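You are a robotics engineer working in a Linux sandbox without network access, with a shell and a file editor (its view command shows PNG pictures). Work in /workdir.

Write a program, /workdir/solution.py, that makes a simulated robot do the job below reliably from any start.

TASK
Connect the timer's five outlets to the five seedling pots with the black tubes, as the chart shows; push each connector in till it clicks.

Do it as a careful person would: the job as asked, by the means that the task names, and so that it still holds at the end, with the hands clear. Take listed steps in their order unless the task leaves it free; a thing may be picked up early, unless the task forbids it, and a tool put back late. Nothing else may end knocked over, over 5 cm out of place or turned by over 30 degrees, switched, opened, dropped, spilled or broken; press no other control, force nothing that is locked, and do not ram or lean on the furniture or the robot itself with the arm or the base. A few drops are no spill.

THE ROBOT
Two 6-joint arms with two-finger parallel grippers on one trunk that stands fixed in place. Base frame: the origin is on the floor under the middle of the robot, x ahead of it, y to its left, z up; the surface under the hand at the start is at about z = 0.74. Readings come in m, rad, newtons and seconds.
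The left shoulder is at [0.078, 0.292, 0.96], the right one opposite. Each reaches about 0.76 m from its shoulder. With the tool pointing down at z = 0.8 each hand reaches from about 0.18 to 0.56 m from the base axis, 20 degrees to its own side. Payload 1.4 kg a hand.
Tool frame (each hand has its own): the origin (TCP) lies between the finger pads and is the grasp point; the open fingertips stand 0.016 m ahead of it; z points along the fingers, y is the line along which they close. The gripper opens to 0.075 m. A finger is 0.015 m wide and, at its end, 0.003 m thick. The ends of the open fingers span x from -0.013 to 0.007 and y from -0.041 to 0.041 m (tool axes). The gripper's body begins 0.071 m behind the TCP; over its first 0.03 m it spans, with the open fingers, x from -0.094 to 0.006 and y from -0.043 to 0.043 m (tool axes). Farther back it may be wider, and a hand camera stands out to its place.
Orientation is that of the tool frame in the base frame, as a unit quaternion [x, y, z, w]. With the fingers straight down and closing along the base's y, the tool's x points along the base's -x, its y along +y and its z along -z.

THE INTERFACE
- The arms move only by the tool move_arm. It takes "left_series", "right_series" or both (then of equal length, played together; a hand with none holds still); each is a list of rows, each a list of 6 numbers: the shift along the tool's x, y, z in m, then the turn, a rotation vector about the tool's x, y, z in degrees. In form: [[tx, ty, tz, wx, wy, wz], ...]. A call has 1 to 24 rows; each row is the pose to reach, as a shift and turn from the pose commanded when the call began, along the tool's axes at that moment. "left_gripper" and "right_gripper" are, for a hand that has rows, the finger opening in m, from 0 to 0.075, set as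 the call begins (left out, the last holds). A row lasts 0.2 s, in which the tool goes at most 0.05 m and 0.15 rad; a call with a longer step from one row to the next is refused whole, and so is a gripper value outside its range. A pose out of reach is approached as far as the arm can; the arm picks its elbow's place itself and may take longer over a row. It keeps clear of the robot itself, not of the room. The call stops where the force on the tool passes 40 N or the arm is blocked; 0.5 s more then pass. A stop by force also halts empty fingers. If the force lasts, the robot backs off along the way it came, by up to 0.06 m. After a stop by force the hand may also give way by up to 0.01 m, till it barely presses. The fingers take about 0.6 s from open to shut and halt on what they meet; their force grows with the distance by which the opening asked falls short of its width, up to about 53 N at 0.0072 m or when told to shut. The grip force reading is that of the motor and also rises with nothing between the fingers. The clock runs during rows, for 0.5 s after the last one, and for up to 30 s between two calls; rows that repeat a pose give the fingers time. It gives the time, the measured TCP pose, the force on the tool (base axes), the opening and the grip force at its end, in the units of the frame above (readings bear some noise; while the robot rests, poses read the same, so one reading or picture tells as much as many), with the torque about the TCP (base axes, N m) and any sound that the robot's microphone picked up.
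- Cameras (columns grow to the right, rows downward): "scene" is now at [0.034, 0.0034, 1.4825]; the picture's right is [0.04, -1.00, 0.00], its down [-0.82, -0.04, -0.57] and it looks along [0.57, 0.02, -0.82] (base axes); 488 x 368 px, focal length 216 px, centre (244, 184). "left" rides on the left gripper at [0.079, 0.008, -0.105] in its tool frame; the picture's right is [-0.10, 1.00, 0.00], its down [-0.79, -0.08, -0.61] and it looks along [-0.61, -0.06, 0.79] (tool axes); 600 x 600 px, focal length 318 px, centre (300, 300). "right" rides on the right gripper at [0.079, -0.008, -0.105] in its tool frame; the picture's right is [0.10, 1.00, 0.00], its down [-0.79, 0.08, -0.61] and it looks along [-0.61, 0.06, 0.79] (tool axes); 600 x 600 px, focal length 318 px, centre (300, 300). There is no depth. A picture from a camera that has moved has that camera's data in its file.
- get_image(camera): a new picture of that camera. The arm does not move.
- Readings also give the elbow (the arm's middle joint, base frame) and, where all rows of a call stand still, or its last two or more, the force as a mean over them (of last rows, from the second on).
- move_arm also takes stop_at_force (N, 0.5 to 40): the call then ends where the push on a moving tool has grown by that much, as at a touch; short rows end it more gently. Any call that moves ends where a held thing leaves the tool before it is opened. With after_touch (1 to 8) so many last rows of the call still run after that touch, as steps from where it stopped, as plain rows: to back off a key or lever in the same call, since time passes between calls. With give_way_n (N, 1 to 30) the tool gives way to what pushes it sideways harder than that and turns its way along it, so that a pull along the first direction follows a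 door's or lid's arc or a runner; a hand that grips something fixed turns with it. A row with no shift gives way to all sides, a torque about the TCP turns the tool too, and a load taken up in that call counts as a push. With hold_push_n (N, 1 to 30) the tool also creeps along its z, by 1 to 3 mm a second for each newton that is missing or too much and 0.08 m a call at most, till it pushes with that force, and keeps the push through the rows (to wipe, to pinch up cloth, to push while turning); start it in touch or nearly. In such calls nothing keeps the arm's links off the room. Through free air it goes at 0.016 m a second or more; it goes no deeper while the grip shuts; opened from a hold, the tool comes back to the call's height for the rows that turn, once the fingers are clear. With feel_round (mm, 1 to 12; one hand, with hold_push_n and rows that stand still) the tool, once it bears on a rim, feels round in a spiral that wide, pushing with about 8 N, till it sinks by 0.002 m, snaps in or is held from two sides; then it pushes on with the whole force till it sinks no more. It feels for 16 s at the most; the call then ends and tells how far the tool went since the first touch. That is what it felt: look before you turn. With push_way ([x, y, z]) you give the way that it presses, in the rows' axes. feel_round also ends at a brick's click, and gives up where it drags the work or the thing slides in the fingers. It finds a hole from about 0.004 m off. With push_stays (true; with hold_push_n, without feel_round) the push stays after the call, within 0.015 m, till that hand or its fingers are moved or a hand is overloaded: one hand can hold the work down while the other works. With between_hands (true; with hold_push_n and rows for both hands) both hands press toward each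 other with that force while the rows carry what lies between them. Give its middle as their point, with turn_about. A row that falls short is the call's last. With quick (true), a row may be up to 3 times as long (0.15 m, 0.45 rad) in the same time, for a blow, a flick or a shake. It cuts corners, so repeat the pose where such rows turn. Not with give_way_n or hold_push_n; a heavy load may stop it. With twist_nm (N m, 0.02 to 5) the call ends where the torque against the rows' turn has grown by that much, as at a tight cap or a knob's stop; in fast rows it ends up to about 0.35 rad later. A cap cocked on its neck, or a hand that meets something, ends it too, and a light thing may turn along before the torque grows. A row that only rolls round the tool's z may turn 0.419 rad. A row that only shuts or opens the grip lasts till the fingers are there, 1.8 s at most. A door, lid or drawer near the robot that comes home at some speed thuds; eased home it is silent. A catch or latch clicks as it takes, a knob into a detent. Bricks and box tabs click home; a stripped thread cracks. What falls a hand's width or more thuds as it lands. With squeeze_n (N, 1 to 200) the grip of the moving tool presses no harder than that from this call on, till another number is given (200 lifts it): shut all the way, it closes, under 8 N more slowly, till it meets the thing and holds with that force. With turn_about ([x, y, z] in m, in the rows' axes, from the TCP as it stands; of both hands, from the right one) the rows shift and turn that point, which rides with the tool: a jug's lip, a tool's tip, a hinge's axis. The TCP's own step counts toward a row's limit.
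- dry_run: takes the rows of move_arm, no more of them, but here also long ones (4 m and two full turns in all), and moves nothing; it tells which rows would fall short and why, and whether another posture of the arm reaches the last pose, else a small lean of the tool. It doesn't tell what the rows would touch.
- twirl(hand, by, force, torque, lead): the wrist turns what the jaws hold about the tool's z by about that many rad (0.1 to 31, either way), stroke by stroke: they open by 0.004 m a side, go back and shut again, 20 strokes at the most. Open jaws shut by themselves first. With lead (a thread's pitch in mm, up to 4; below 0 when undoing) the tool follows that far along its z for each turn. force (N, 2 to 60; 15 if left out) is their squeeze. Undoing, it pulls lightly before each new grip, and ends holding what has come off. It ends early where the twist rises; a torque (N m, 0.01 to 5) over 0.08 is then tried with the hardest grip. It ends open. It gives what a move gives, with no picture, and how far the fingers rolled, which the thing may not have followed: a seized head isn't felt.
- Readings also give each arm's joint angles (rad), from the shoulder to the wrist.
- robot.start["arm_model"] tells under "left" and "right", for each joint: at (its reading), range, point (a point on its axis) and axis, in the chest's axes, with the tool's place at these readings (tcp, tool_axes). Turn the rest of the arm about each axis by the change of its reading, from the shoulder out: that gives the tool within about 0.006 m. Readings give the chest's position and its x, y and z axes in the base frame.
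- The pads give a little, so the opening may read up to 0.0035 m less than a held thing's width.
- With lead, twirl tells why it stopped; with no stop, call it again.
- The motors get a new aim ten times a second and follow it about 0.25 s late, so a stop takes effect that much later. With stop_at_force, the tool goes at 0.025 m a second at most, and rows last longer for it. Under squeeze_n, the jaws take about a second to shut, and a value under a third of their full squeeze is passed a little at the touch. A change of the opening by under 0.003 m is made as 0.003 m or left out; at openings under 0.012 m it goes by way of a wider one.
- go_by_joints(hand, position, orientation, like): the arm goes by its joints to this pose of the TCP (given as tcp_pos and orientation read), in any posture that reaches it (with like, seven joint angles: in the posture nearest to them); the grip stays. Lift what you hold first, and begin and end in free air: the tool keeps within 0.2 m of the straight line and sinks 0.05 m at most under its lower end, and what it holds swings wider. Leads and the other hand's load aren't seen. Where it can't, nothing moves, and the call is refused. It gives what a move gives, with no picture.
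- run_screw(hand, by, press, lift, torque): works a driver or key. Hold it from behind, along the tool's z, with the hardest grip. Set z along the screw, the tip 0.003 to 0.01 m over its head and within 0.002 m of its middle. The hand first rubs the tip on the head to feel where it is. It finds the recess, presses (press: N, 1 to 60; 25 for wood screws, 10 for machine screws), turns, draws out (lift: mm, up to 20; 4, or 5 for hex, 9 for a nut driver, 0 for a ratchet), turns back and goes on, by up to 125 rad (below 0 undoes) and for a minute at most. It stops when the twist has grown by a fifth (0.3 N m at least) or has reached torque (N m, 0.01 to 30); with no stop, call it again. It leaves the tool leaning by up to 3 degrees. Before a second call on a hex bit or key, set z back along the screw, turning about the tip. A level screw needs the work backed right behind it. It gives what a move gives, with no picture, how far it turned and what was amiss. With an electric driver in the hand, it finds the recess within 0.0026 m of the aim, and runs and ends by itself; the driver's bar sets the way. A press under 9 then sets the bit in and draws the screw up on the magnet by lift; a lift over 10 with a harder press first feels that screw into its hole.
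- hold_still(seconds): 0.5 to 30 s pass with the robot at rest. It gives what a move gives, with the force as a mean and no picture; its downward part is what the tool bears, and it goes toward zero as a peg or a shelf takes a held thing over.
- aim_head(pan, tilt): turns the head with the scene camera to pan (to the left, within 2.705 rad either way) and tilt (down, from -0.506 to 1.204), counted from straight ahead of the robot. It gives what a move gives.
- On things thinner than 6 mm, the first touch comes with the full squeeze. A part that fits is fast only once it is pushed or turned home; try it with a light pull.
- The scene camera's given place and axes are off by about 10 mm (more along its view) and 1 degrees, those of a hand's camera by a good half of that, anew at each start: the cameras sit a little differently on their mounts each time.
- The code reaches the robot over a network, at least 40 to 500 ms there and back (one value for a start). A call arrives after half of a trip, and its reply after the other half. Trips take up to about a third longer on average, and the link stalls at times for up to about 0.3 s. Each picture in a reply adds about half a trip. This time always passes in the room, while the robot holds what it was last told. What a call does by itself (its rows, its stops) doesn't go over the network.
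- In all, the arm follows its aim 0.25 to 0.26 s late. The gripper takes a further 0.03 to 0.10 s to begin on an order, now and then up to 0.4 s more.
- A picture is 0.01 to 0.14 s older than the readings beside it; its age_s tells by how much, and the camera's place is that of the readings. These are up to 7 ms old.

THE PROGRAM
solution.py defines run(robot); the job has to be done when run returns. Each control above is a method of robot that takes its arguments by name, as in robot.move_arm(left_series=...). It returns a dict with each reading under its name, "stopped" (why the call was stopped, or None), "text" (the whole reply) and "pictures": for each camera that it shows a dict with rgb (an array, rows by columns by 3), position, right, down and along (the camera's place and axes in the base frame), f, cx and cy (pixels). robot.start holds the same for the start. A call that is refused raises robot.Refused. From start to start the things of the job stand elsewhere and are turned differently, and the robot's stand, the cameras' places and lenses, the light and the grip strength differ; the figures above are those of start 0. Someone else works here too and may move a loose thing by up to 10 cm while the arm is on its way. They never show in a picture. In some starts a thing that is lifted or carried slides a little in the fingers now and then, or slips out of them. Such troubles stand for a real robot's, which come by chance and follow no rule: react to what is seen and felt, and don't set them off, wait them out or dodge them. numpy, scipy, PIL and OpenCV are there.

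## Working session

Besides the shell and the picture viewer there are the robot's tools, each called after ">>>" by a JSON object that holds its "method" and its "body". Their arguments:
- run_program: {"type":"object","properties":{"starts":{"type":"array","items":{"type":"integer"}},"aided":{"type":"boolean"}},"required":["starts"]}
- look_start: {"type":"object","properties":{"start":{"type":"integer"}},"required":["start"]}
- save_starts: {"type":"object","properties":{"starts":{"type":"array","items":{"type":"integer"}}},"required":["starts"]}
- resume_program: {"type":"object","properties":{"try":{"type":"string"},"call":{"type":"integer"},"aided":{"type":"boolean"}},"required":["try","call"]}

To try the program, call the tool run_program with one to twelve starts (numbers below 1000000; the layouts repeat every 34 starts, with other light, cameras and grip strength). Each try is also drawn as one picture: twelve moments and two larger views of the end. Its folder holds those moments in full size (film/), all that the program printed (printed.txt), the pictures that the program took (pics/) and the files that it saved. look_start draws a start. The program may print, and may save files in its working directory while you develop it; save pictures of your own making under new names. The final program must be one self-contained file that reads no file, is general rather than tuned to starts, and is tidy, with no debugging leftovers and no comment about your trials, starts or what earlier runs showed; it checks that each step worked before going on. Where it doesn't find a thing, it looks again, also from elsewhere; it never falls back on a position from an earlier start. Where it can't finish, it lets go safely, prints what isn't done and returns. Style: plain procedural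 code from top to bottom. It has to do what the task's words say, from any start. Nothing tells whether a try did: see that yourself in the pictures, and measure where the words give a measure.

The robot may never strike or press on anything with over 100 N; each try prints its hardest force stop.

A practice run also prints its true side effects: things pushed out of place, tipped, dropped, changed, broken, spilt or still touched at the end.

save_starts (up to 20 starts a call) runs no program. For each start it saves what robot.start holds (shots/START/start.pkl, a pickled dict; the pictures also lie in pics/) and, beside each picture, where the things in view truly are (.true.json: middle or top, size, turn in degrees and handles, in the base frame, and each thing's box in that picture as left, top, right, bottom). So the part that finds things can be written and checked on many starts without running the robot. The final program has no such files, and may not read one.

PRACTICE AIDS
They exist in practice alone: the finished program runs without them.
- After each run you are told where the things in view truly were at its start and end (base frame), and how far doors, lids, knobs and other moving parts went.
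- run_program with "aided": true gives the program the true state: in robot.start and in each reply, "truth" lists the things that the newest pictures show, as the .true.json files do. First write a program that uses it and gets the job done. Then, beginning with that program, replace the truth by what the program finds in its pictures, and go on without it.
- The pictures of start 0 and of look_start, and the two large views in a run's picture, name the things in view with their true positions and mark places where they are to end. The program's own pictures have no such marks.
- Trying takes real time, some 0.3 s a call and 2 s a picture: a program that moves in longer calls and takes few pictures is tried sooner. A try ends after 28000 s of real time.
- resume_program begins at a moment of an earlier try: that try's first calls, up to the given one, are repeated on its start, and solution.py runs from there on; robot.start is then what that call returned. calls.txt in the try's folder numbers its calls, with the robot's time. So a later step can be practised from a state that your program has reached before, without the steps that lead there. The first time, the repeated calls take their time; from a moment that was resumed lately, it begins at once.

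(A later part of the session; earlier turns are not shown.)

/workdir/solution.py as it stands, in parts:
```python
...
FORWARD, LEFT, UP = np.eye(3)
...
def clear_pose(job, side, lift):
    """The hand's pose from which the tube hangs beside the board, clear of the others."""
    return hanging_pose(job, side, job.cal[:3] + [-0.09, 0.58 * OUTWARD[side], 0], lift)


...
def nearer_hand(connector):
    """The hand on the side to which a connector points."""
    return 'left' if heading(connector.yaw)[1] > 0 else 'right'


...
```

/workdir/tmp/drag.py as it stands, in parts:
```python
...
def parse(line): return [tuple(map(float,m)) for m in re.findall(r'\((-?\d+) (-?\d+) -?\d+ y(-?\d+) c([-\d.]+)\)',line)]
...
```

```bash
cd /workdir && sed -n 330,500p dev/p/80_act.py; cat dev/p/90_main.py; cat runs/050_start419/log.txt | cut -c1-250
```

```text
    """Bring the held connector before a hole. The hand nears the board before it turns, so the tube sweeps less."""
    (here, here_axes), (place, axes) = hand_pose(job, side), waiting_pose(job, side, hole)
    make_room(job, side, place)
    route = [(np.r_[min(here[0], place[0]), here[1], max(here[2], 0.85)], here_axes),
             (np.r_[place[0] - 0.01, 0.75 * here[1] + 0.25 * place[1], place[2]], here_axes), (place, axes)]
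    return move(job, {side: route}, speed=0.03) and holding(job, side)


def sight_hole(job, side, hole):
    """Look at a hole and at the held connector beside it, from further aside while a finger hides the hole.

    Returns whether the hole was seen and the connector sits well.
    """
    for beside in (0.023, 0.027, 0.031):
        route = [nose_pose(job, side, hole, -0.025, -(beside + extra) * OUTWARD[side], 0.013) for extra in (0.008, 0)]
        if not move(job, {side: route}, speed=0.03, rest=1) or not holding(job, side):
            return False
        view = register(job, take_picture(job, side))
        inspect(job.holds[side], view)
        if job.holds[side].tip is None:
            return False
        if hole in view.holes:
            return True
    return False


def pull_out(job, side, hole):
    """Pull the held connector straight back, harder each time. Returns whether it has come out and is still held."""
    rest, newton = joints(job, side) - job.arms[side].lag.mean(0), one_newton(job, side)
    for force in (10, 16, 22, 28):
        play(job, {side: [rest - force * newton] * 2}, speed=0.02)
        note('   pull', force, mm(nose_place(job, side, hole)), job.reading[side + '_opening'])  #D
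        if not holding(job, side) or nose_place(job, side, hole)[0] < -0.003:
            return holding(job, side)
    relax(job, side)
    return False


def insert(job, side, hole):
    """Push the held connector into the hole before which it waits, and let go of it. Returns whether it clicked."""
    note('INSERT', side, hole, 't', job.reading['time_s'], 'call', job.calls)  #D
    for lift in (0.0013, 0.0038, -0.0012, 0.0013):
        if not sight_hole(job, side, hole):
            return False
        clicked = seek(job, side, hole, lift) and push_home(job, side, hole)
        relax(job, side)
        if clicked:
            job.plugged.add(hole)
            job.pressed, job.tried = set(), []
            let_go(job, side)
            return True
        if not holding(job, side):
            return False
        back = nose_pose(job, side, hole, -0.022, *nose_place(job, side, hole)[1:])
        move(job, {side: [back]}, speed=0.01, free=False)
        note('   back', mm(nose_place(job, side, hole)))  #D
        if not holding(job, side) or (nose_place(job, side, hole)[0] > -0.003 and not pull_out(job, side, hole)):
            return False
    return False


def grip_plugged(job, side, hole):
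    """Take hold of a plugged connector. Returns whether it is held."""
    def plugged_pose(drop=0.0):
        connector = SimpleNamespace(centre=on_board(job, HOLES[hole] + [-0.015, 0, -drop]), yaw=np.degrees(job.cal[3]))
        return connector, grasp_pose(connector, PLAIN_GRASP)

    position, axes = plugged_pose()[1]
    make_room(job, side, position)
    move(job, {side: transit(job, side, position + [-0.025, 0, 0.05], axes)}, 0.025, rest=1)
    register(job, take_picture(job, side))
    position, axes = plugged_pose()[1]
    arrived = move(job, {side: [(position + [-0.012, 0, 0.022], axes)]}, speed=0.02, free=False)
    arrived = arrived and all(steer(job, side, position + height * np.array([-0.4, 0, 1]), axes)
                              for height in (0.012, 0.005, 0.001, 0))
    note('   arrived', arrived, mm(hand_pose(job, side)[0] - position))  #D
    if not arrived or set_grip(job, side, 0.0) < 0.009:
        let_go(job, side)
        return False
    note('   grip', job.reading[side + '_opening'], 'at', mm(hand_pose(job, side)[0] - position))  #D
    lying, pose = plugged_pose(job.cal[2] + HOLES[hole, 2] - LYING_Z)
    ahead = (position - hand_pose(job, side)[0])[0]
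    tip = (on_board(job, HOLES[hole] + 0.009 * FORWARD) - position) @ axes
    job.holds[side] = SimpleNamespace(lying=lying, pose=pose, ahead=ahead, tip=tip, droop=0.0)
    return True


def unplug(job, side, hole):
    """Pull a plugged connector out. Returns whether it is free and held."""
    note('UNPLUG', side, hole, 'call', job.calls)  #D
    if not grip_plugged(job, side, hole):
        return False
    if not pull_out(job, side, hole):
        let_go(job, side)
        return False
    job.plugged.remove(hole)
    clear = nose_pose(job, side, hole, -0.036, 0, 0.02)
    return move(job, {side: [clear]}, speed=0.02, free=False) and holding(job, side)


# ---------------------------------------------------------------- the job

def lay_line(job, side, lines, connector=None):
    """Draw the held tube out, lay it afresh on top, and plug its held end into the outlet of one of these lines."""
    line = next((line for line in lines if line.side == side), None)
    outlet, way = (line.outlet, line.way) if line else (2, OUTWARD[side])
    spot = choose_landing(job, side, outlet, way)
    note('LAND', side, outlet, describe(job, spot), mm(from_board(job, spot.foot)[1]), bool(line))  #D
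    lifted = lift_out(job, side, connector) if connector else draw_out(job, side)
    laid = lifted and pay_out(job, side, spot.foot, outlet)
    if laid and line and job.holds[side].tip is not None and insert(job, side, outlet):
        line.expected, line.strangers, line.patience = spot, job.free, 5
    elif holding(job, side):
        lay_down(job, side, 'right' if way > 0 else 'left', spot.centre, 0.58, 0.68)


def start_line(job, lines):
    """Begin one of these lines with a loose tube. Returns whether there was a connector to try."""
    connector, grasp = choose_end(job, lines)
    if connector is not None and take(job, connector, grasp):
        hold = job.holds[grasp.side]
        if connector.lone or (hold.tip is not None and grasp.side == nearer_hand(hold.lying)):
            lay_line(job, grasp.side, lines, connector)
        else:
            lay_aside(job, grasp.side)
    return connector is not None


def finish_line(job, line):
    """Plug the loose end of a line's tube into its socket. Returns whether there was a connector to try."""
    mate, taker = likeliest_mate(job, line), hand_for(job, line.socket, line.way)
    grasp = mate and (find_grasp(job, mate, [taker], FIRM_GRASPS) or find_grasp(job, mate, SIDES, ANY_GRASPS))
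    line.patience -= 1 if grasp else 2
    if not grasp or not take(job, mate, grasp):
        return bool(grasp)
    side = grasp.side
    if side == taker and job.holds[side].tip is not None:
        if tethered(job, side, line.outlet, line.way):
            line.strangers = job.free
            if carry(job, side, line.socket) and insert(job, side, line.socket):
                return True
        elif holding(job, side):
            lay_aside(job, side)
            line.strangers, line.patience = line.strangers + [job.loose], line.patience - 2
            return True
    if holding(job, side):
        lay_down(job, side, taker, on_board(job, HOLES[line.outlet] - 0.13 * FORWARD), 0.38, 0.41)
    line.expected = job.loose
    return True


def restart_line(job, line):
    """The loose end of a line's tube is lost or can't be used: pull the other end out, and lay the tube afresh."""
    hole = line.outlet if line.outlet in job.plugged else line.socket
    side = hand_for(job, hole, line.way)
    if unplug(job, side, hole):
        lay_line(job, side, [line])
    elif holding(job, side):
        lay_aside(job, side)
    return hole not in job.plugged or line.patience > 0


def press_again(job):
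    """Push the connectors home once more, as a pull on a tube can leave one proud. Returns whether all were pushed."""
    for side in SIDES:
        holes = [hole for hole in job.plugged - job.pressed if hand_for(job, hole, HOLES[hole, 1]) == side]
        for hole in sorted(holes, key=lambda hole: -OUTWARD[side] * HOLES[hole, 1]):
            note('PRESS', side, hole, 'call', job.calls)  #D
            if grip_plugged(job, side, hole):
                room = job.holds[side].ahead > -0.0035  # with a grip further forward the fingers meet the board first
                if push(job, side, hole, nose_place(job, side, hole), FIRM_PUSH) and holding(job, side) and room:
                    job.pressed.add(hole)
                relax(job, side)
                let_go(job, side)
        move(job, {side: parking(job, side)})
    return job.pressed == job.plugged


def plugged_ends(job, line):
    return len(job.plugged & {line.outlet, line.socket})


def connect_all(job):
    """Look, take the next step, and look again, till all lines are seen to be plugged in at both ends."""
    fruitless = 0
    for _ in range(60):
        survey(job, fruitless)
        begun = [line for line in job.lines if plugged_ends(job, line) == 1]
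        waiting = [line for line in job.lines if plugged_ends(job, line) == 0]
        if job.reading['time_s'] > MAXTIME: raise GiveUp('time')  #D
        if begun and begun[0].outlet in FORCE: FORCE.remove(begun[0].outlet); begun[0].patience = 0  #D
        if begun:
            acted = finish_line(job, begun[0]) if begun[0].patience > 0 else restart_line(job, begun[0])
        elif waiting:
            acted = start_line(job, waiting)
        elif job.pressed != job.plugged:
            acted = press_again(job)
        else:
            return
        fruitless = 0 if acted else fruitless + 1
        if fruitless > 4:
            raise GiveUp('no further connector could be found, grasped or pushed home')
    raise GiveUp('too many attempts have failed')


def run(robot):
    job = new_job(robot)
    try:
        move(job, {side: parking(job, side) for side in SIDES}, WIDE)
        job.cal[:4] = find_board(job)
        views = []
        for side in SIDES:
            views += calibrate_hand(job, side)
            move(job, {side: parking(job, side)})
        job.lines = plan_lines(job, read_chart(job, views))
        note('LINES', [(l.outlet, l.socket, l.side) for l in job.lines], job.cal[:4])  #D
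        connect_all(job)
        print('All five outlets are connected as the chart shows.')
    except (GiveUp, robot.Refused) as reason:
        done = {line.outlet for line in job.lines if plugged_ends(job, line) == 2}
        missing = [outlet + 1 for outlet in range(5) if outlet not in done]
        print('Not finished: %s. Outlets not connected: %s' % (reason, missing or 'none'))
        for side in list(job.holds):
            lay_aside(job, side)
    except Exception:  #D
        note(traceback.format_exc()); print(traceback.format_exc()[-600:])  #D
    print('plugged', len(job.plugged), 'time', job.reading['time_s'])  #D
    move(job, {side: parking(job, side) for side in SIDES}, WIDE)
MAXTIME = 2600; FORCE = set()  #D
   moved left call 1 t 2.1 err [-1.4  0.6 -0.7] surprise [-5.  2.  3.  2. -3. -6.] [-1  1 -1 -1 -1 -1]
   moved right call 1 t 2.1 err [-1.8  0.2 -1. ] surprise [-3. -3.  8. -1. -1. -4.] [-1  1 -1 -1 -1 -1]
board score 0.65113187 0.518 -0.05600000000000005
   moved left call 4 t 7.6 err [ 0.  -2.3  1.3] surprise [  6.   5. -11.  10.   3.   5.] [ 1  1 -1 -1  1  1]
   holes left call 5 [0, 1, 2, 3, 4, 5, 6, 7] of 10 dots
   absorbed 8 points, rms px 0.04 local [ 0.  -0.   0.   0.2 -0.  -0. ]
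   moved left call 6 t 10.2 err [-0.2 -1.   2. ] surprise [ 1. -2. -4.  5.  1.  2.] [ 1  1 -1 -1  1 -1]
   holes left call 7 [0, 1, 2, 3, 4, 6, 7, 8, 9] of 16 dots
   absorbed 9 points, rms px 0.03 local [ 0.  -0.  -0.2  0.8 -0.  -0.4]
   moved left call 8 t 13.5 err [-1.9  1.1 -3.2] surprise [ 2.  2. 10. -4.  3.  6.] [-1 -1  1  1  1  1]
   holes left call 9 [0, 1, 5, 6] of 8 dots
   absorbed 4 points, rms px 0.05 local [ 0.1 -0.2 -0.4 -0.8  0.2 -0.2]
   moved left call 10 t 16.8 err [ 0.6 -1.7  1.1] surprise [ 3. -0. -4.  0. -3. -4.] [-1 -1  1 -1 -1 -1]
   holes left call 11 [0, 1, 2, 3, 4, 5, 6, 7] of 19 dots
   absorbed 8 points, rms px 0.09 local [-0.1 -0.4  0.2 -0.4 -0.1 -0.8]
   moved left call 12 t 20.0 err [-2.4 -0.5  1.2] surprise [ 4. -6.  0.  6.  2.  5.] [ 1  1 -1  1  1  1]
   holes left call 13 [7] of 6 dots
   tips [219.2594 273.75   389.8017 257.5   ] [220.1352 280.6674 386.5307 265.3882]
   absorbed 2 points, rms px 0.15 local [ 0.  0.  0. -0. -0. -0.]
   moved left call 14 t 24.2 err [-0.1  2.4  0.2] surprise [ -6.  10. -11.   5.  -2.  -6.] [-1  1 -1  1  1 -1]
   moved right call 15 t 27.1 err [ 2.6  1.5 -5.4] surprise [ -2.  24.  -3. -12.  -6.  -2.] [ 1  1 -1 -1  1  1]
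   holes right call 16 [0, 1, 2, 3, 4, 6, 7, 8, 9] of 17 dots
   absorbed 9 points, rms px 0.03 local [ 0.  -0.  -0.  -0.1  0.   0.1]
   moved right call 17 t 29.6 err [ 0.6 -0.3  2.2] surprise [-2. -2. -8. 12. -0. -1.] [ 1  1 -1 -1  1  1]
   holes right call 18 [0, 1, 2, 3, 4, 5, 6, 7] of 17 dots
   absorbed 8 points, rms px 0.06 local [ 0.2 -0.1 -0.1 -1.5 -0.3  0.4]
   moved right call 19 t 32.8 err [-1.7 -1.6 -1.7] surprise [-0. -4. 12. -6.  3. -2.] [-1 -1  1  1  1  1]
   holes right call 20 [2, 3, 4, 7, 8] of 12 dots
   absorbed 5 points, rms px 0.07 local [ 0.   0.3  0.   0.7 -0.   0.7]
   moved right call 21 t 36.3 err [-0.8  0.   1.3] surprise [-0. -5. -1. 10.  3.  5.] [-1  1 -1  1 -1 -1]
   holes right call 22 [0, 1, 2, 3, 4, 6, 7, 8, 9] of 22 dots
   absorbed 9 points, rms px 0.06 local [ 0.1  0.3  0.1  0.3 -0.1 -0.7]
   moved right call 23 t 39.5 err [-0.3 -0.5  0.1] surprise [-2. -2.  2. -0. -3.  1.] [ 1  1 -1  1  1  1]
   holes right call 24 [6] of 2 dots
   tips [205.9187 265.25   380.1845 280.    ] [208.6006 270.9676 378.7585 285.3707]
   absorbed 2 points, rms px 0.13 local [ 0.  0.  0. -0. -0.  0.]
   moved right call 25 t 43.2 err [ 0.9  0.9 -3.5] surprise [  6.  -2.  17. -14.   3.   2.] [-1  1 -1  1  1 -1]
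CHART [7 5 8 6 9] [0.9  0.94 0.8  0.89 0.92] [0.48 0.45 0.42 0.48 0.39]
LINES [(3, 6, 'left'), (1, 5, 'left'), (0, 7, 'right'), (2, 8, 'right'), (4, 9, 'right')] [ 0.5013 -0.061   0.7751 -0.0063]
   moved left call 26 t 47.1 err [ 2.2 -2.7 -1.7] surprise [  9.   2.   6. -15.   6.   6.] [ 1  1 -1 -1  1  1]
   moved right call 26 t 47.1 err [1.5 3.5 1.8] surprise [12.  1. -8.  0. -2.  9.] [ 1 -1  1 -1  1  1]
   holes left call 27 [0, 1, 2, 3, 4, 5, 6, 7] of 19 dots
   absorbed 8 points, rms px 0.08 local [ 0.2  1.   0.8  0.  -1.5  1.3]
   holes right call 28 [0, 1, 2, 3, 4, 6, 7, 8] of 20 dots
   absorbed 8 points, rms px 0.06 local [ 0.  -0.5  0.7  1.3 -1.2 -0.9]
   seated {}
SURVEY 10 t 47.1 plugged set() ['(-215 268 -0 y96 c0.02)', '(-223 163 -0 y92 c0.51)', '(-157 -236 -0 y-84 c0.06)', '(-205 -344 -0 y-88 c0.02)', '(-150 174 -0 y92 c0.04)', '(-126 -332 -0 y-87 c0.05)', '(-93 210 -0 y89 c0.09)', '(-95 -297 -0 y-90 c0.06
   urgent []
PICK (-32 -288 -0 y-87 c0.05) right 15 36.0 28 call 28
   moved right call 29 t 54.0 err [ 1.7 -1.1 -0.7] surprise [-2.  8. -6.  0.  1.  3.] [ 1  1  1 -1  1  1]
   holes right call 30 [8, 9] of 9 dots
   absorbed 2 points, rms px 0.05 local [ 0.5  0.3  0.1  0.6 -0.1 -0.1]
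   hover ('(-32 -288 -0 y-87 c0.01)', array([-1.2, -0.1,  0. ]), np.float64(0.87)) call 30
   down [-1.1  1.  14.3] [0.2, -0.3, 2.0]
   down [-0.8  1.   8.7] [0.3, -1.1, 1.0]
   down [0.6 1.7 5.2] [-1.8, 0.0, 4.0]
   down [ 0.4 -0.1  4.6] [-6.0, 2.0, 9.1]
   grip 0.0109 at [0.  2.5 3.9]
LAND right 0 (-155 -308 -0 y-75 c0.00) -347.6 True
   HOIST
   moved left call 41 t 81.1 err [-0.8 -0.3  0.1] surprise [ 2. -9.  7. -6.  0. -2.] [-1 -1  1 -1 -1 -1]
   lay down at (-177 192 -0 y92 c0.00)
   moved left call 44 t 92.0 err [-1.1  0.7 -2. ] surprise [-7.  0.  5. -3. -4. -8.] [-1  1 -1  0 -1 -1]
   moved left call 50 t 110.0 err [-0.5 -2.8 -0.5] surprise [12.  5. -2.  1.  4. 14.] [ 1  1 -1  1  1  1]
   moved right call 50 t 110.0 err [-2.4 -1.5 -0.4] surprise [-5. -9.  7.  2.  2. -4.] [-1 -1 -1  1  1  1]
   holes left call 51 [0, 1, 2, 3, 4, 5, 6, 7] of 13 dots
   absorbed 8 points, rms px 0.07 local [ 0.2  0.9  0.6 -0.  -1.1  1.6]
   holes right call 52 [0, 1, 2, 3, 4, 6, 7, 8, 9] of 18 dots
   absorbed 9 points, rms px 0.05 local [-0.   0.4  0.6  0.5 -0.9  1.7]
   seated {}
SURVEY 10 t 110.0 plugged set() ['(-215 268 -0 y96 c0.03)', '(-223 163 -0 y91 c0.52)', '(-181 191 -0 y102 c0.02)', '(-157 -236 -0 y-84 c0.68)', '(-205 -344 -0 y-88 c0.02)', '(-150 175 -0 y92 c0.05)', '(-142 -313 -0 y-88 c0.52)', '(-127 -332 -0 y-84 c
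   urgent []
PICK (-215 268 -0 y96 c0.03) left 180 36.0 0 call 52
   moved left call 53 t 117.1 err [ 2.  -0.5  2.6] surprise [ -1.  -0. -11.   9.  -5.  -3.] [-1  1  1 -1 -1 -1]
   holes left call 54 [0, 1, 2, 3, 4, 6, 7] of 12 dots
   absorbed 7 points, rms px 0.1 local [ 1.   1.   0.3  0.1 -0.7  0.6]
   hover ('(-215 269 -0 y96 c0.02)', array([-0.8,  1. ,  0. ]), np.float64(0.97)) call 54
   down [-1.5  1.  14.7] [-0.6, -0.3, 1.5]
   down [-0.9  0.6  8.8] [-0.1, 0.8, 1.5]
   down [0.2 0.2 4.6] [-0.1, 1.0, 0.3]
   down [ 0.7 -0.5 -0.4] [-3.5, 2.1, 9.2]
   grip 0.0125 at [-0.9 -2.3 -0.3]
LAND left 3 (-125 344 -0 y75 c0.00) 383.8 True
   HOIST
   moved right call 65 t 144.9 err [-1.9 -0.3 -1.5] surprise [ -5.  -2.   7. -17.  -4.  -5.] [-1  1 -1  0 -1 -1]
   lay down at (-215 269 -0 y96 c0.02)
   moved left call 73 t 170.8 err [ 1.4  1.4 -1.2] surprise [-8.  0.  5. -6. -2. -7.] [ 1  1 -1  1  1  1]
   moved right call 73 t 170.8 err [-1.6  1.7  0.2] surprise [ 6. -6.  5.  2. -0.  6.] [ 1 -1  1 -1  1  1]
   holes left call 74 [0, 1, 2, 3, 4, 5, 6, 7] of 17 dots
   absorbed 8 points, rms px 0.07 local [ 0.2  0.5  0.2  0.1 -0.6  1.5]
   holes right call 75 [0, 1, 2, 3, 4, 6, 7, 8, 9] of 19 dots
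   absorbed 9 points, rms px 0.04 local [ 0.1 -0.4  0.3  0.7 -0.7 -1.2]
   seated {}
SURVEY 9 t 170.8 plugged set() ['(-223 163 -0 y92 c0.02)', '(-183 239 -0 y120 c0.04)', '(-205 -344 -0 y-88 c0.02)', '(-181 191 -0 y102 c0.03)', '(-149 174 -0 y91 c0.05)', '(-141 -313 -0 y-87 c0.55)', '(-126 -331 -0 y-84 c0.49)', '(-95 -297 -0 y-90 c0
   urgent ['(-183 239 -0 y120 c0.04)']
PICK (-183 239 -0 y120 c0.04) left 180 36.0 0 call 75
   moved left call 76 t 177.2 err [-0.6  0.2 -0.5] surprise [-3. -0.  3. -4. -4. -2.] [-1  1  1 -1 -1 -1]
   holes left call 77 [0, 3, 4, 5, 6, 7] of 22 dots
   absorbed 6 points, rms px 0.09 local [-0.1  0.8 -0.4  0.4  0.4 -0.4]
   hover ('(-184 241 -0 y120 c0.03)', array([-0.4,  1.6,  0. ]), np.float64(0.97)) call 77
   down [-0.6  0.4 16.6] [-0.6, 0.0, 0.4]
   down [-0.4  1.1  9. ] [-0.2, 0.0, 1.6]
   down [1.2 0.  2.7] [0.4, -0.1, 1.1]
   down [-0.4  0.5 -0.8] [-1.7, 1.3, 5.4]
   grip 0.0125 at [-0.1  0.4 -0.8]
LAND left 3 (-125 344 -0 y75 c0.00) 383.8 True
   PIN (-95 -297 -0 y-90 c0.07) True
PICK (-95 -297 -0 y-90 c0.07) right 0 36.0 0 call 84
   moved right call 85 t 192.4 err [0.9 0.6 0.8] surprise [-1. -3. -0. -2. -3. -5.] [ 1  1  1 -1  1  1]
   holes right call 86 [8, 9] of 10 dots
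   absorbed 2 points, rms px 0.02 local [ 1.2  0.3  0.5  2.  -0.5 -0.6]
   hover ('(-94 -296 -0 y-91 c0.00)', array([0.4, 0.4, 0. ]), np.float64(0.88)) call 86
   down [ 1.   0.5 15.4] [0.0, 0.7, 0.9]
   down [-2.  -0.9  7.6] [-1.5, 0.1, 1.2]
   down [-2.3 -2.3  1.3] [-2.3, 0.4, 2.0]
   down [-0.6 -2.   0.5] [-1.7, 0.4, 2.5]
   grip 0.0125 at [1.9 1.7 0.5]
   HOIST
   pinned 0.0125 True
   moved right call 98 t 226.3 err [ 0.8 -2.2 -0.2] surprise [-4.  5. -4. -2. -1. -7.] [-1  1 -1  1 -1 -1]
   lay down at (-184 241 -0 y120 c0.03)
   moved left call 105 t 249.7 err [-0.4  1.3 -1. ] surprise [-3. -6.  9. -5.  3. -5.] [ 1  1 -1  1  1  1]
   moved right call 105 t 249.7 err [-0.5 -0.1 -1.1] surprise [-0. -4.  7. -6.  1.  5.] [ 1 -1  1 -1  1  1]
   holes left call 106 [0, 1, 2, 3, 4, 5, 6, 7] of 13 dots
   absorbed 8 points, rms px 0.07 local [ 0.1  0.3  0.1 -0.1 -0.4  1.2]
   holes right call 107 [0, 1, 2, 3, 4, 6, 7, 8, 9] of 14 dots
   absorbed 9 points, rms px 0.05 local [ 0.1 -0.6  0.4  0.5 -0.9 -1.9]
   seated {}
SURVEY 10 t 249.7 plugged set() ['(-223 163 -0 y92 c0.02)', '(-181 191 -0 y102 c0.54)', '(-174 225 -0 y92 c0.11)', '(-205 -344 -0 y-88 c0.02)', '(-126 -332 -0 y-83 c0.61)', '(-141 -313 -0 y-87 c0.57)', '(-93 -297 -0 y-89 c0.06)', '(-93 210 -0 y89 c0.
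   moved left call 108 t 254.8 err [1.8 0.7 1. ] surprise [ 1.  4. -8. -1. -1.  5.] [-1  1 -1  1 -1 -1]
   moved right call 108 t 254.8 err [-0.3 -2.8 -3. ] surprise [ -9.   2.   9. -14.  -3. -11.] [-1  1 -1  1 -1 -1]
```

View /workdir/runs/050_start419/film.png

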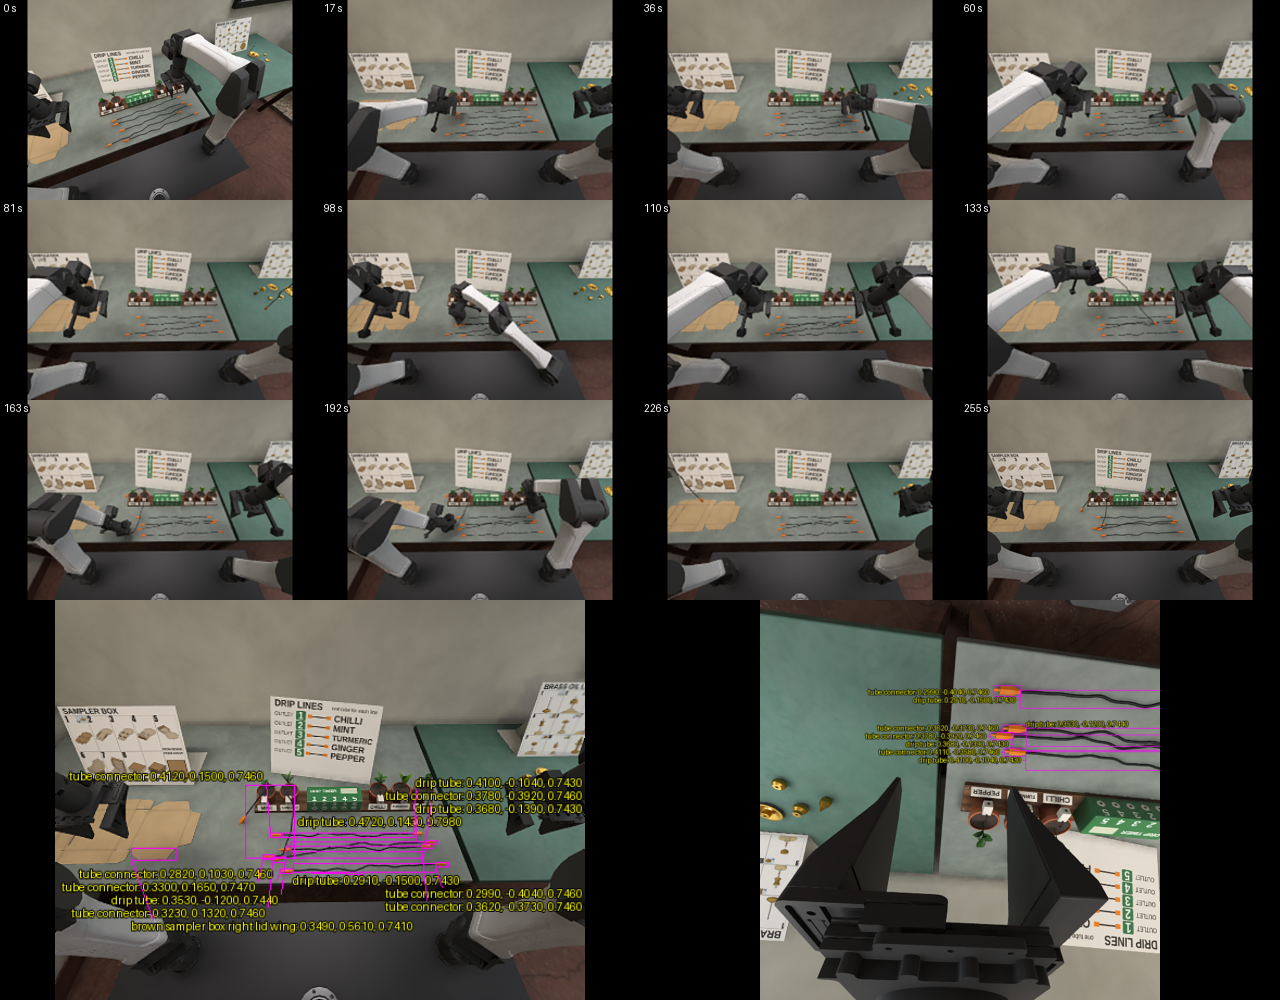

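```bash
cd /workdir && diff -r dev/p_v13 dev/p; grep -n "twist" dev/p/70_plan.py dev/p/10_head.py | head -30; grep -n "GRASPS" dev/p/*.py | head
```

```text
diff -r dev/p_v13/10_head.py dev/p/10_head.py
35c35
< BRINK = -0.245  # nearer to the robot than this, a connector is at the table's edge
---
> BRINK, SIDE_BRINK = -0.245, -0.415  # nearer to the robot or further right, a connector is at the table's edge
diff -r dev/p_v13/70_plan.py dev/p/70_plan.py
102c102,103
<             connector.mate, connector.lone, connector.urgent = mate, False, from_board(job, mate.centre)[0] < BRINK
---
>             x, y, _ = from_board(job, [connector.centre, mate.centre]).T
>             connector.mate, connector.lone, connector.urgent = mate, False, x[1] < BRINK or y.min() < SIDE_BRINK
diff -r dev/p_v13/80_act.py dev/p/80_act.py
175,177c175,177
<     route = [(np.r_[x, here[1] - 0.05 * out, 0.9], axes),
<              hanging_pose(job, side, np.array([x, here[1] - 0.2 * out, 0]), 0.06), clear_pose(job, side, 0.06)]
<     make_room(job, side, route[1][0])
---
>     hanging = hanging_pose(job, side, np.array([x, here[1] - 0.2 * out, 0]), 0.06)
>     make_room(job, side, hanging[0])
>     route = [(here + 0.06 * UP, axes), (np.r_[x, here[1] - 0.05 * out, 0.9], axes), hanging, clear_pose(job, side, 0.06)]
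183c183
<     neighbour, helper = entwined(job, connector), OTHER[side]
---
>     neighbour, helper = side == nearer_hand(connector) and entwined(job, connector), OTHER[side]
325c325,326
<     return nose_pose(job, side, hole, -0.04, -0.032 * OUTWARD[side], 0.85 - job.cal[2] - HOLES[hole, 2])
---
>     place = on_board(job, HOLES[hole] + [-0.074, -0.032 * OUTWARD[side], 0])
>     return np.r_[place[:2], 0.86], tool_axes(np.degrees(job.cal[3]), TILT)
diff -r dev/p_v13/90_main.py dev/p/90_main.py
10c10,11
<     if lifted and pay_out(job, side, spot.foot, outlet) and line and insert(job, side, outlet):
---
>     laid = lifted and pay_out(job, side, spot.foot, outlet)
>     if laid and line and job.holds[side].tip is not None and insert(job, side, outlet):
21c22
<         if hold.tip is not None and grasp.side == nearer_hand(hold.lying):
---
>         if connector.lone or (hold.tip is not None and grasp.side == nearer_hand(hold.lying)):
dev/p/70_plan.py:22:    yaw = connector.yaw + grasp.twist
dev/p/70_plan.py:52:            cost, twist, tilt, lean = style
dev/p/70_plan.py:54:                side=side, style=style, twist=twist, tilt=tilt, lean=lean, firm=style in FIRM_GRASPS,
dev/p/70_plan.py:55:                opening=0.026 + 0.0002 * abs(wrap(2 * twist) / 2) - 0.0001 * abs(lean),
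dev/p/10_head.py:63:# Ways of taking hold, as (cost, twist from the connector's heading, tilt, lean). Only the firm ones serve for pushing.
dev/p/10_head.py:65:PLAIN_GRASP = SimpleNamespace(twist=0, tilt=TILT, lean=0)
dev/p/10_head.py:66:FIRM_GRASPS = sorted((abs(twist) / 30 + abs(lean) / 10, twist, TILT, lean)
dev/p/10_head.py:67:                     for twist in (0, -15, 15, -30, 30) for lean in (0, -10, 10))
dev/p/10_head.py:68:ANY_GRASPS = sorted((abs(twist) / 30 + abs(lean) / 14 + flip / 360 + (TILT - tilt) / 60, twist + flip, tilt, lean)
dev/p/10_head.py:69:                    for twist in (0, -20, 20, -40, 40) for flip in (0, 180)
dev/p/10_head.py:66:FIRM_GRASPS = sorted((abs(twist) / 30 + abs(lean) / 10, twist, TILT, lean)
dev/p/10_head.py:68:ANY_GRASPS = sorted((abs(twist) / 30 + abs(lean) / 14 + flip / 360 + (TILT - tilt) / 60, twist + flip, tilt, lean)
dev/p/70_plan.py:51:        for style in styles if sum(style in styles for style in earlier) < 3 or styles is ANY_GRASPS else ():
dev/p/70_plan.py:54:                side=side, style=style, twist=twist, tilt=tilt, lean=lean, firm=style in FIRM_GRASPS,
dev/p/70_plan.py:140:        grasp = (find_grasp(job, connector, [side], FIRM_GRASPS) or find_grasp(job, connector, [side], ANY_GRASPS)
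dev/p/70_plan.py:141:                 or find_grasp(job, connector, [OTHER[side]], ANY_GRASPS))
dev/p/70_plan.py:202:            if find_grasp(job, spot, [taker], FIRM_GRASPS[:9]):
dev/p/80_act.py:184:    grasp = neighbour and find_grasp(job, neighbour, [helper], ANY_GRASPS)
dev/p/90_main.py:32:    grasp = mate and (find_grasp(job, mate, [taker], FIRM_GRASPS) or find_grasp(job, mate, SIDES, ANY_GRASPS))
```

```bash
cd /workdir && grep -E "^PICK|LAND|HOIST|lay down|urgent|PIN|held ahead|grip " runs/049_start462/log.txt | cut -c1-160 | head -70; sed -n 85,150p dev/p/70_plan.py; grep -n "def nearer_hand" -A6 dev/p/*.py
```

```text
   urgent []
PICK (-43 295 -0 y92 c0.12) left -15 36.0 0 call 28
   grip 0.0108 at [ 1.2 -0.2 -0.1]
   held ahead -1.2 aside -0.2 above 1.4 score 0.55 call 38
LAND left 3 (-125 344 -0 y75 c0.00) 383.8 True
   held ahead -1.2 aside 0.2 above 1.6 score 0.43 call 45
   lay down at (-114 -236 -0 y-88 c0.00)
   urgent []
PICK (-76 222 -0 y90 c0.13) left 0 36.0 0 call 53
   grip 0.0126 at [-1.  -1.4 -0.1]
   held ahead 1.0 aside 0.6 above -1.2 score 0.61 call 63
LAND left 3 (-125 344 -0 y75 c0.00) 383.8 True
   held ahead 1.0 aside -0.2 above -0.6 score 0.56 call 70
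PICK (-113 343 -0 y74 c0.13) left 0 36.0 0 call 83
   grip 0.0123 at [ 0.6 -1.3  0.5]
   held ahead -0.6 aside -0.4 above -2.0 score 0.61 call 93
   held ahead -0.6 aside -0.6 above -1.2 score 0.57 call 98
   urgent []
PICK (-157 255 -0 y93 c0.10) left 0 36.0 0 call 111
   grip 0.0123 at [ 0.2 -3.  -1.6]
   held ahead -0.2 aside -0.4 above -0.2 score 0.61 call 121
LAND left 1 (-125 416 -0 y75 c0.00) 456.2 True
   PIN (-121 -375 -0 y-78 c0.07) True
PICK (-121 -375 -0 y-78 c0.07) right 0 36.0 0 call 121
   grip 0.0123 at [1.4 1.5 0.9]
   held ahead -0.2 aside -0.2 above 0.2 score 0.6 call 138
PICK (-100 418 -0 y62 c0.10) left 0 36.0 0 call 152
   grip 0.0123 at [-0.7  0.6 -0.3]
   held ahead 0.7 aside -0.6 above -2.2 score 0.58 call 162
   held ahead 0.7 aside -0.6 above -1.6 score 0.6 call 167
   urgent []
PICK (-194 -352 -0 y-97 c0.05) right 15 36.0 0 call 180
   grip 0.0123 at [ 0.9 -2.4  0.7]
   held ahead -0.9 aside -0.2 above -2.4 score 0.64 call 190
LAND right 0 (-155 -308 -0 y-75 c0.00) -347.6 True
   PIN (-129 264 -0 y85 c0.13) True
PICK (-129 264 -0 y85 c0.13) left 0 36.0 0 call 190
   grip 0.0123 at [ 0.4 -1.7 -1.2]
   held ahead -0.9 aside 0.2 above -2.6 score 0.69 call 207
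PICK (-144 -303 -0 y-63 c0.07) right 0 36.0 0 call 221
   grip 0.0123 at [ 0.5  1.5 -0.5]
   held ahead -0.5 aside -0.6 above -0.4 score 0.64 call 231
   held ahead -0.5 aside -0.2 above -1.2 score 0.67 call 236
   urgent []
PICK (-111 -241 -0 y-78 c0.21) right 15 36.0 0 call 249
   grip 0.0123 at [ 0.5 -0.4 -0.9]
   held ahead -0.5 aside -0.6 above 0.6 score 0.57 call 259
LAND right 2 (-155 -380 -0 y-75 c0.00) -380.0 True
   held ahead -0.5 aside -0.6 above -0.0 score 0.6 call 266
PICK (-160 -311 -0 y-46 c0.03) right 0 36.0 0 call 279
   grip 0.0123 at [ 0.8  0.4 -1. ]
   held ahead -0.8 aside -0.2 above -1.2 score 0.65 call 289
   held ahead -0.8 aside 0.2 above -1.6 score 0.68 call 294
   urgent []
   urgent ['(115 -418 -0 y9 c0.45)']
PICK (115 -418 -0 y9 c0.45) right 0 36.0 28 call 312
   grip 0.0108 at [ 1.2 -1.2  3.4]
   lay down at (-124 -359 -0 y112 c0.00)
   urgent []
   urgent []
   urgent []
   urgent []
   urgent []


def guess_mates(job, tubes):
    """Pair the free connectors as the ends of so many nearly straight tubes. A lone one's mate is out of sight."""
    def misfit(one, other):
        span = one.centre - other.centre
        chord = np.degrees(np.arctan2(span[1], span[0]))
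        errors = (np.linalg.norm(span) - SPAN) / 0.006, wrap(one.yaw - chord) / 7, wrap(other.yaw + 180 - chord) / 7
        return np.log1p(np.square(errors)).sum()

    for connector in job.free:
        connector.lone = connector.urgent = len(job.free) < 2 * tubes
        connector.mate = None
    lefts, rights = ([c for c in job.free if nearer_hand(c) == side] for side in SIDES)
    misfits = np.reshape([misfit(a, b) for a in lefts for b in rights], (len(lefts), len(rights)))
    for row, column in zip(*linear_sum_assignment(misfits)):
        for connector, mate in itertools.permutations([lefts[row], rights[column]]):
            x, y, _ = from_board(job, [connector.centre, mate.centre]).T
            connector.mate, connector.lone, connector.urgent = mate, False, x[1] < BRINK or y.min() < SIDE_BRINK


def entwined(job, connector):
    """The far end of the tube that is likeliest to come along when this connector's tube is drawn out, if any.

    Such a tube crosses it or runs close beside it, and is most at risk where it leads on the side of the table's edge.
    It has to lie somewhat ahead or behind, with its far end in the clear, or else the wrong tube could be gripped.
    """
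    def chord(end):
        ends = np.array([end.centre, end.mate.centre if end.mate else end.centre - SPAN * heading(end.yaw)])
        return ends[np.argsort(ends[:, 1])].T

    found, side = [], nearer_hand(connector)
    for other in job.free if connector.mate or connector.lone else ():
        (own_x, own_y, _), (x, y, _) = chord(connector), chord(other)
        if other.mate and nearer_hand(other) == side and 0.025 < np.abs(own_y - y).max() < 0.4 * SPAN:
            shared = np.linspace(max(own_y[0], y[0]), min(own_y[1], y[1]), 30)[::-OUTWARD[side]]
            gaps = np.interp(shared, y, x) - np.interp(shared, own_y, own_x)
            at_risk = gaps[0] < 0.005 and from_board(job, other.centre)[0] < BRINK + 0.07
            if np.abs(gaps).min() < 0.02 and (at_risk or other.mate.clutter < 0.3):
                found.append((np.exp(-np.abs(gaps) / 0.02).mean() + 0.2 * at_risk, other.mate))
    return max(found, key=lambda entry: entry[0])[1] if found else None


def choose_end(job, lines):
    """The connector with which to start one of these lines, and the grasp for it.

    Those come first that would be hard to get at later: near the board or near the table's edge. Each hand's last
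    tube is to end outside the plugged ones. A tube that lies bent or astray comes before these, as it is in the way,
    and one that may hang over the edge comes before all: it would slide off when disturbed.
    """
    options = [(np.inf, None, None)]
    guess_mates(job, len(lines))
    note('   urgent', [describe(job, c) for c in job.free if c.urgent])  #D
    for connector in job.free:
        side = nearer_hand(connector)
        grasp = (find_grasp(job, connector, [side], FIRM_GRASPS) or find_grasp(job, connector, [side], ANY_GRASPS)
                 or find_grasp(job, connector, [OTHER[side]], ANY_GRASPS))
        if grasp:
            x, y, _ = from_board(job, connector.centre)
            delay = 0 if lines[0].side == side else 2.5 if any(line.side == side for line in lines) else 5
            outward = (OUTWARD[side] * y - SPAN / 2) * (3 if all(line.side == side for line in lines) else -3)
            on_top = job.loose is not None and difference(connector, job.loose) < 0.05
            crowding = 2.5 * connector.clutter + (0 if on_top else np.interp(connector.clutter, [0.2, 0.3], [0, 5]))
            exposure = 8 * abs(x + 0.14) + np.interp(x, [-0.06, -0.03], [0, 3])
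            cost = (delay + outward + crowding - exposure + 0.4 * grasp.cost + 0.5 * (not grasp.firm)
                    + 1.5 * (grasp.side != side) + 0.8 * len(attempts(job, connector.centre, 0.03)))
dev/p/70_plan.py:82:def nearer_hand(connector):
dev/p/70_plan.py-83-    """The hand on the side to which a connector points."""
dev/p/70_plan.py-84-    return 'left' if heading(connector.yaw)[1] > 0 else 'right'
dev/p/70_plan.py-85-
dev/p/70_plan.py-86-
dev/p/70_plan.py-87-def guess_mates(job, tubes):
dev/p/70_plan.py-88-    """Pair the free connectors as the ends of so many nearly straight tubes. A lone one's mate is out of sight."""
```

```bash
cd /workdir && python3 - <<'E'
import re
p='dev/p/90_main.py'; s=open(p).read()
old="""        hold = job.holds[grasp.side]
        if connector.lone or (hold.tip is not None and grasp.side == nearer_hand(hold.lying)):
"""
new="""        hold, liftable = job.holds[grasp.side], connector.lone and abs(grasp.twist) < 90
        if liftable or (hold.tip is not None and grasp.side == nearer_hand(hold.lying)):
"""
assert old in s; open(p,'w').write(s.replace(old,new))
p='dev/p/80_act.py'; s=open(p).read()
old="""    route = [(here + 0.06 * UP, axes), (np.r_[x, here[1] - 0.05 * out, 0.9], axes), hanging, clear_pose(job, side, 0.06)]
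"""
new="""    route = [(here + 0.06 * UP, axes), (np.r_[x, here[1] - 0.05 * out, 0.9], axes), hanging,
             clear_pose(job, side, 0.06)]
"""
assert old in s; open(p,'w').write(s.replace(old,new))
E
python3 dev/build.py final && python3 tmp/lint.py; wc solution.py; python3 -c "import ast,sys; ast.parse(open('solution.py').read())"; grep -nE "note\(|pickle|truth|#D|LOG|MAXTIME|FORCE\b|open\(" solution.py; cp -r dev/p dev/p_v14; cp solution.py tmp/final_v14.py
```

```text
1480 lines
unused top set()
longest 120
 1480 10007 76312 solution.py
```

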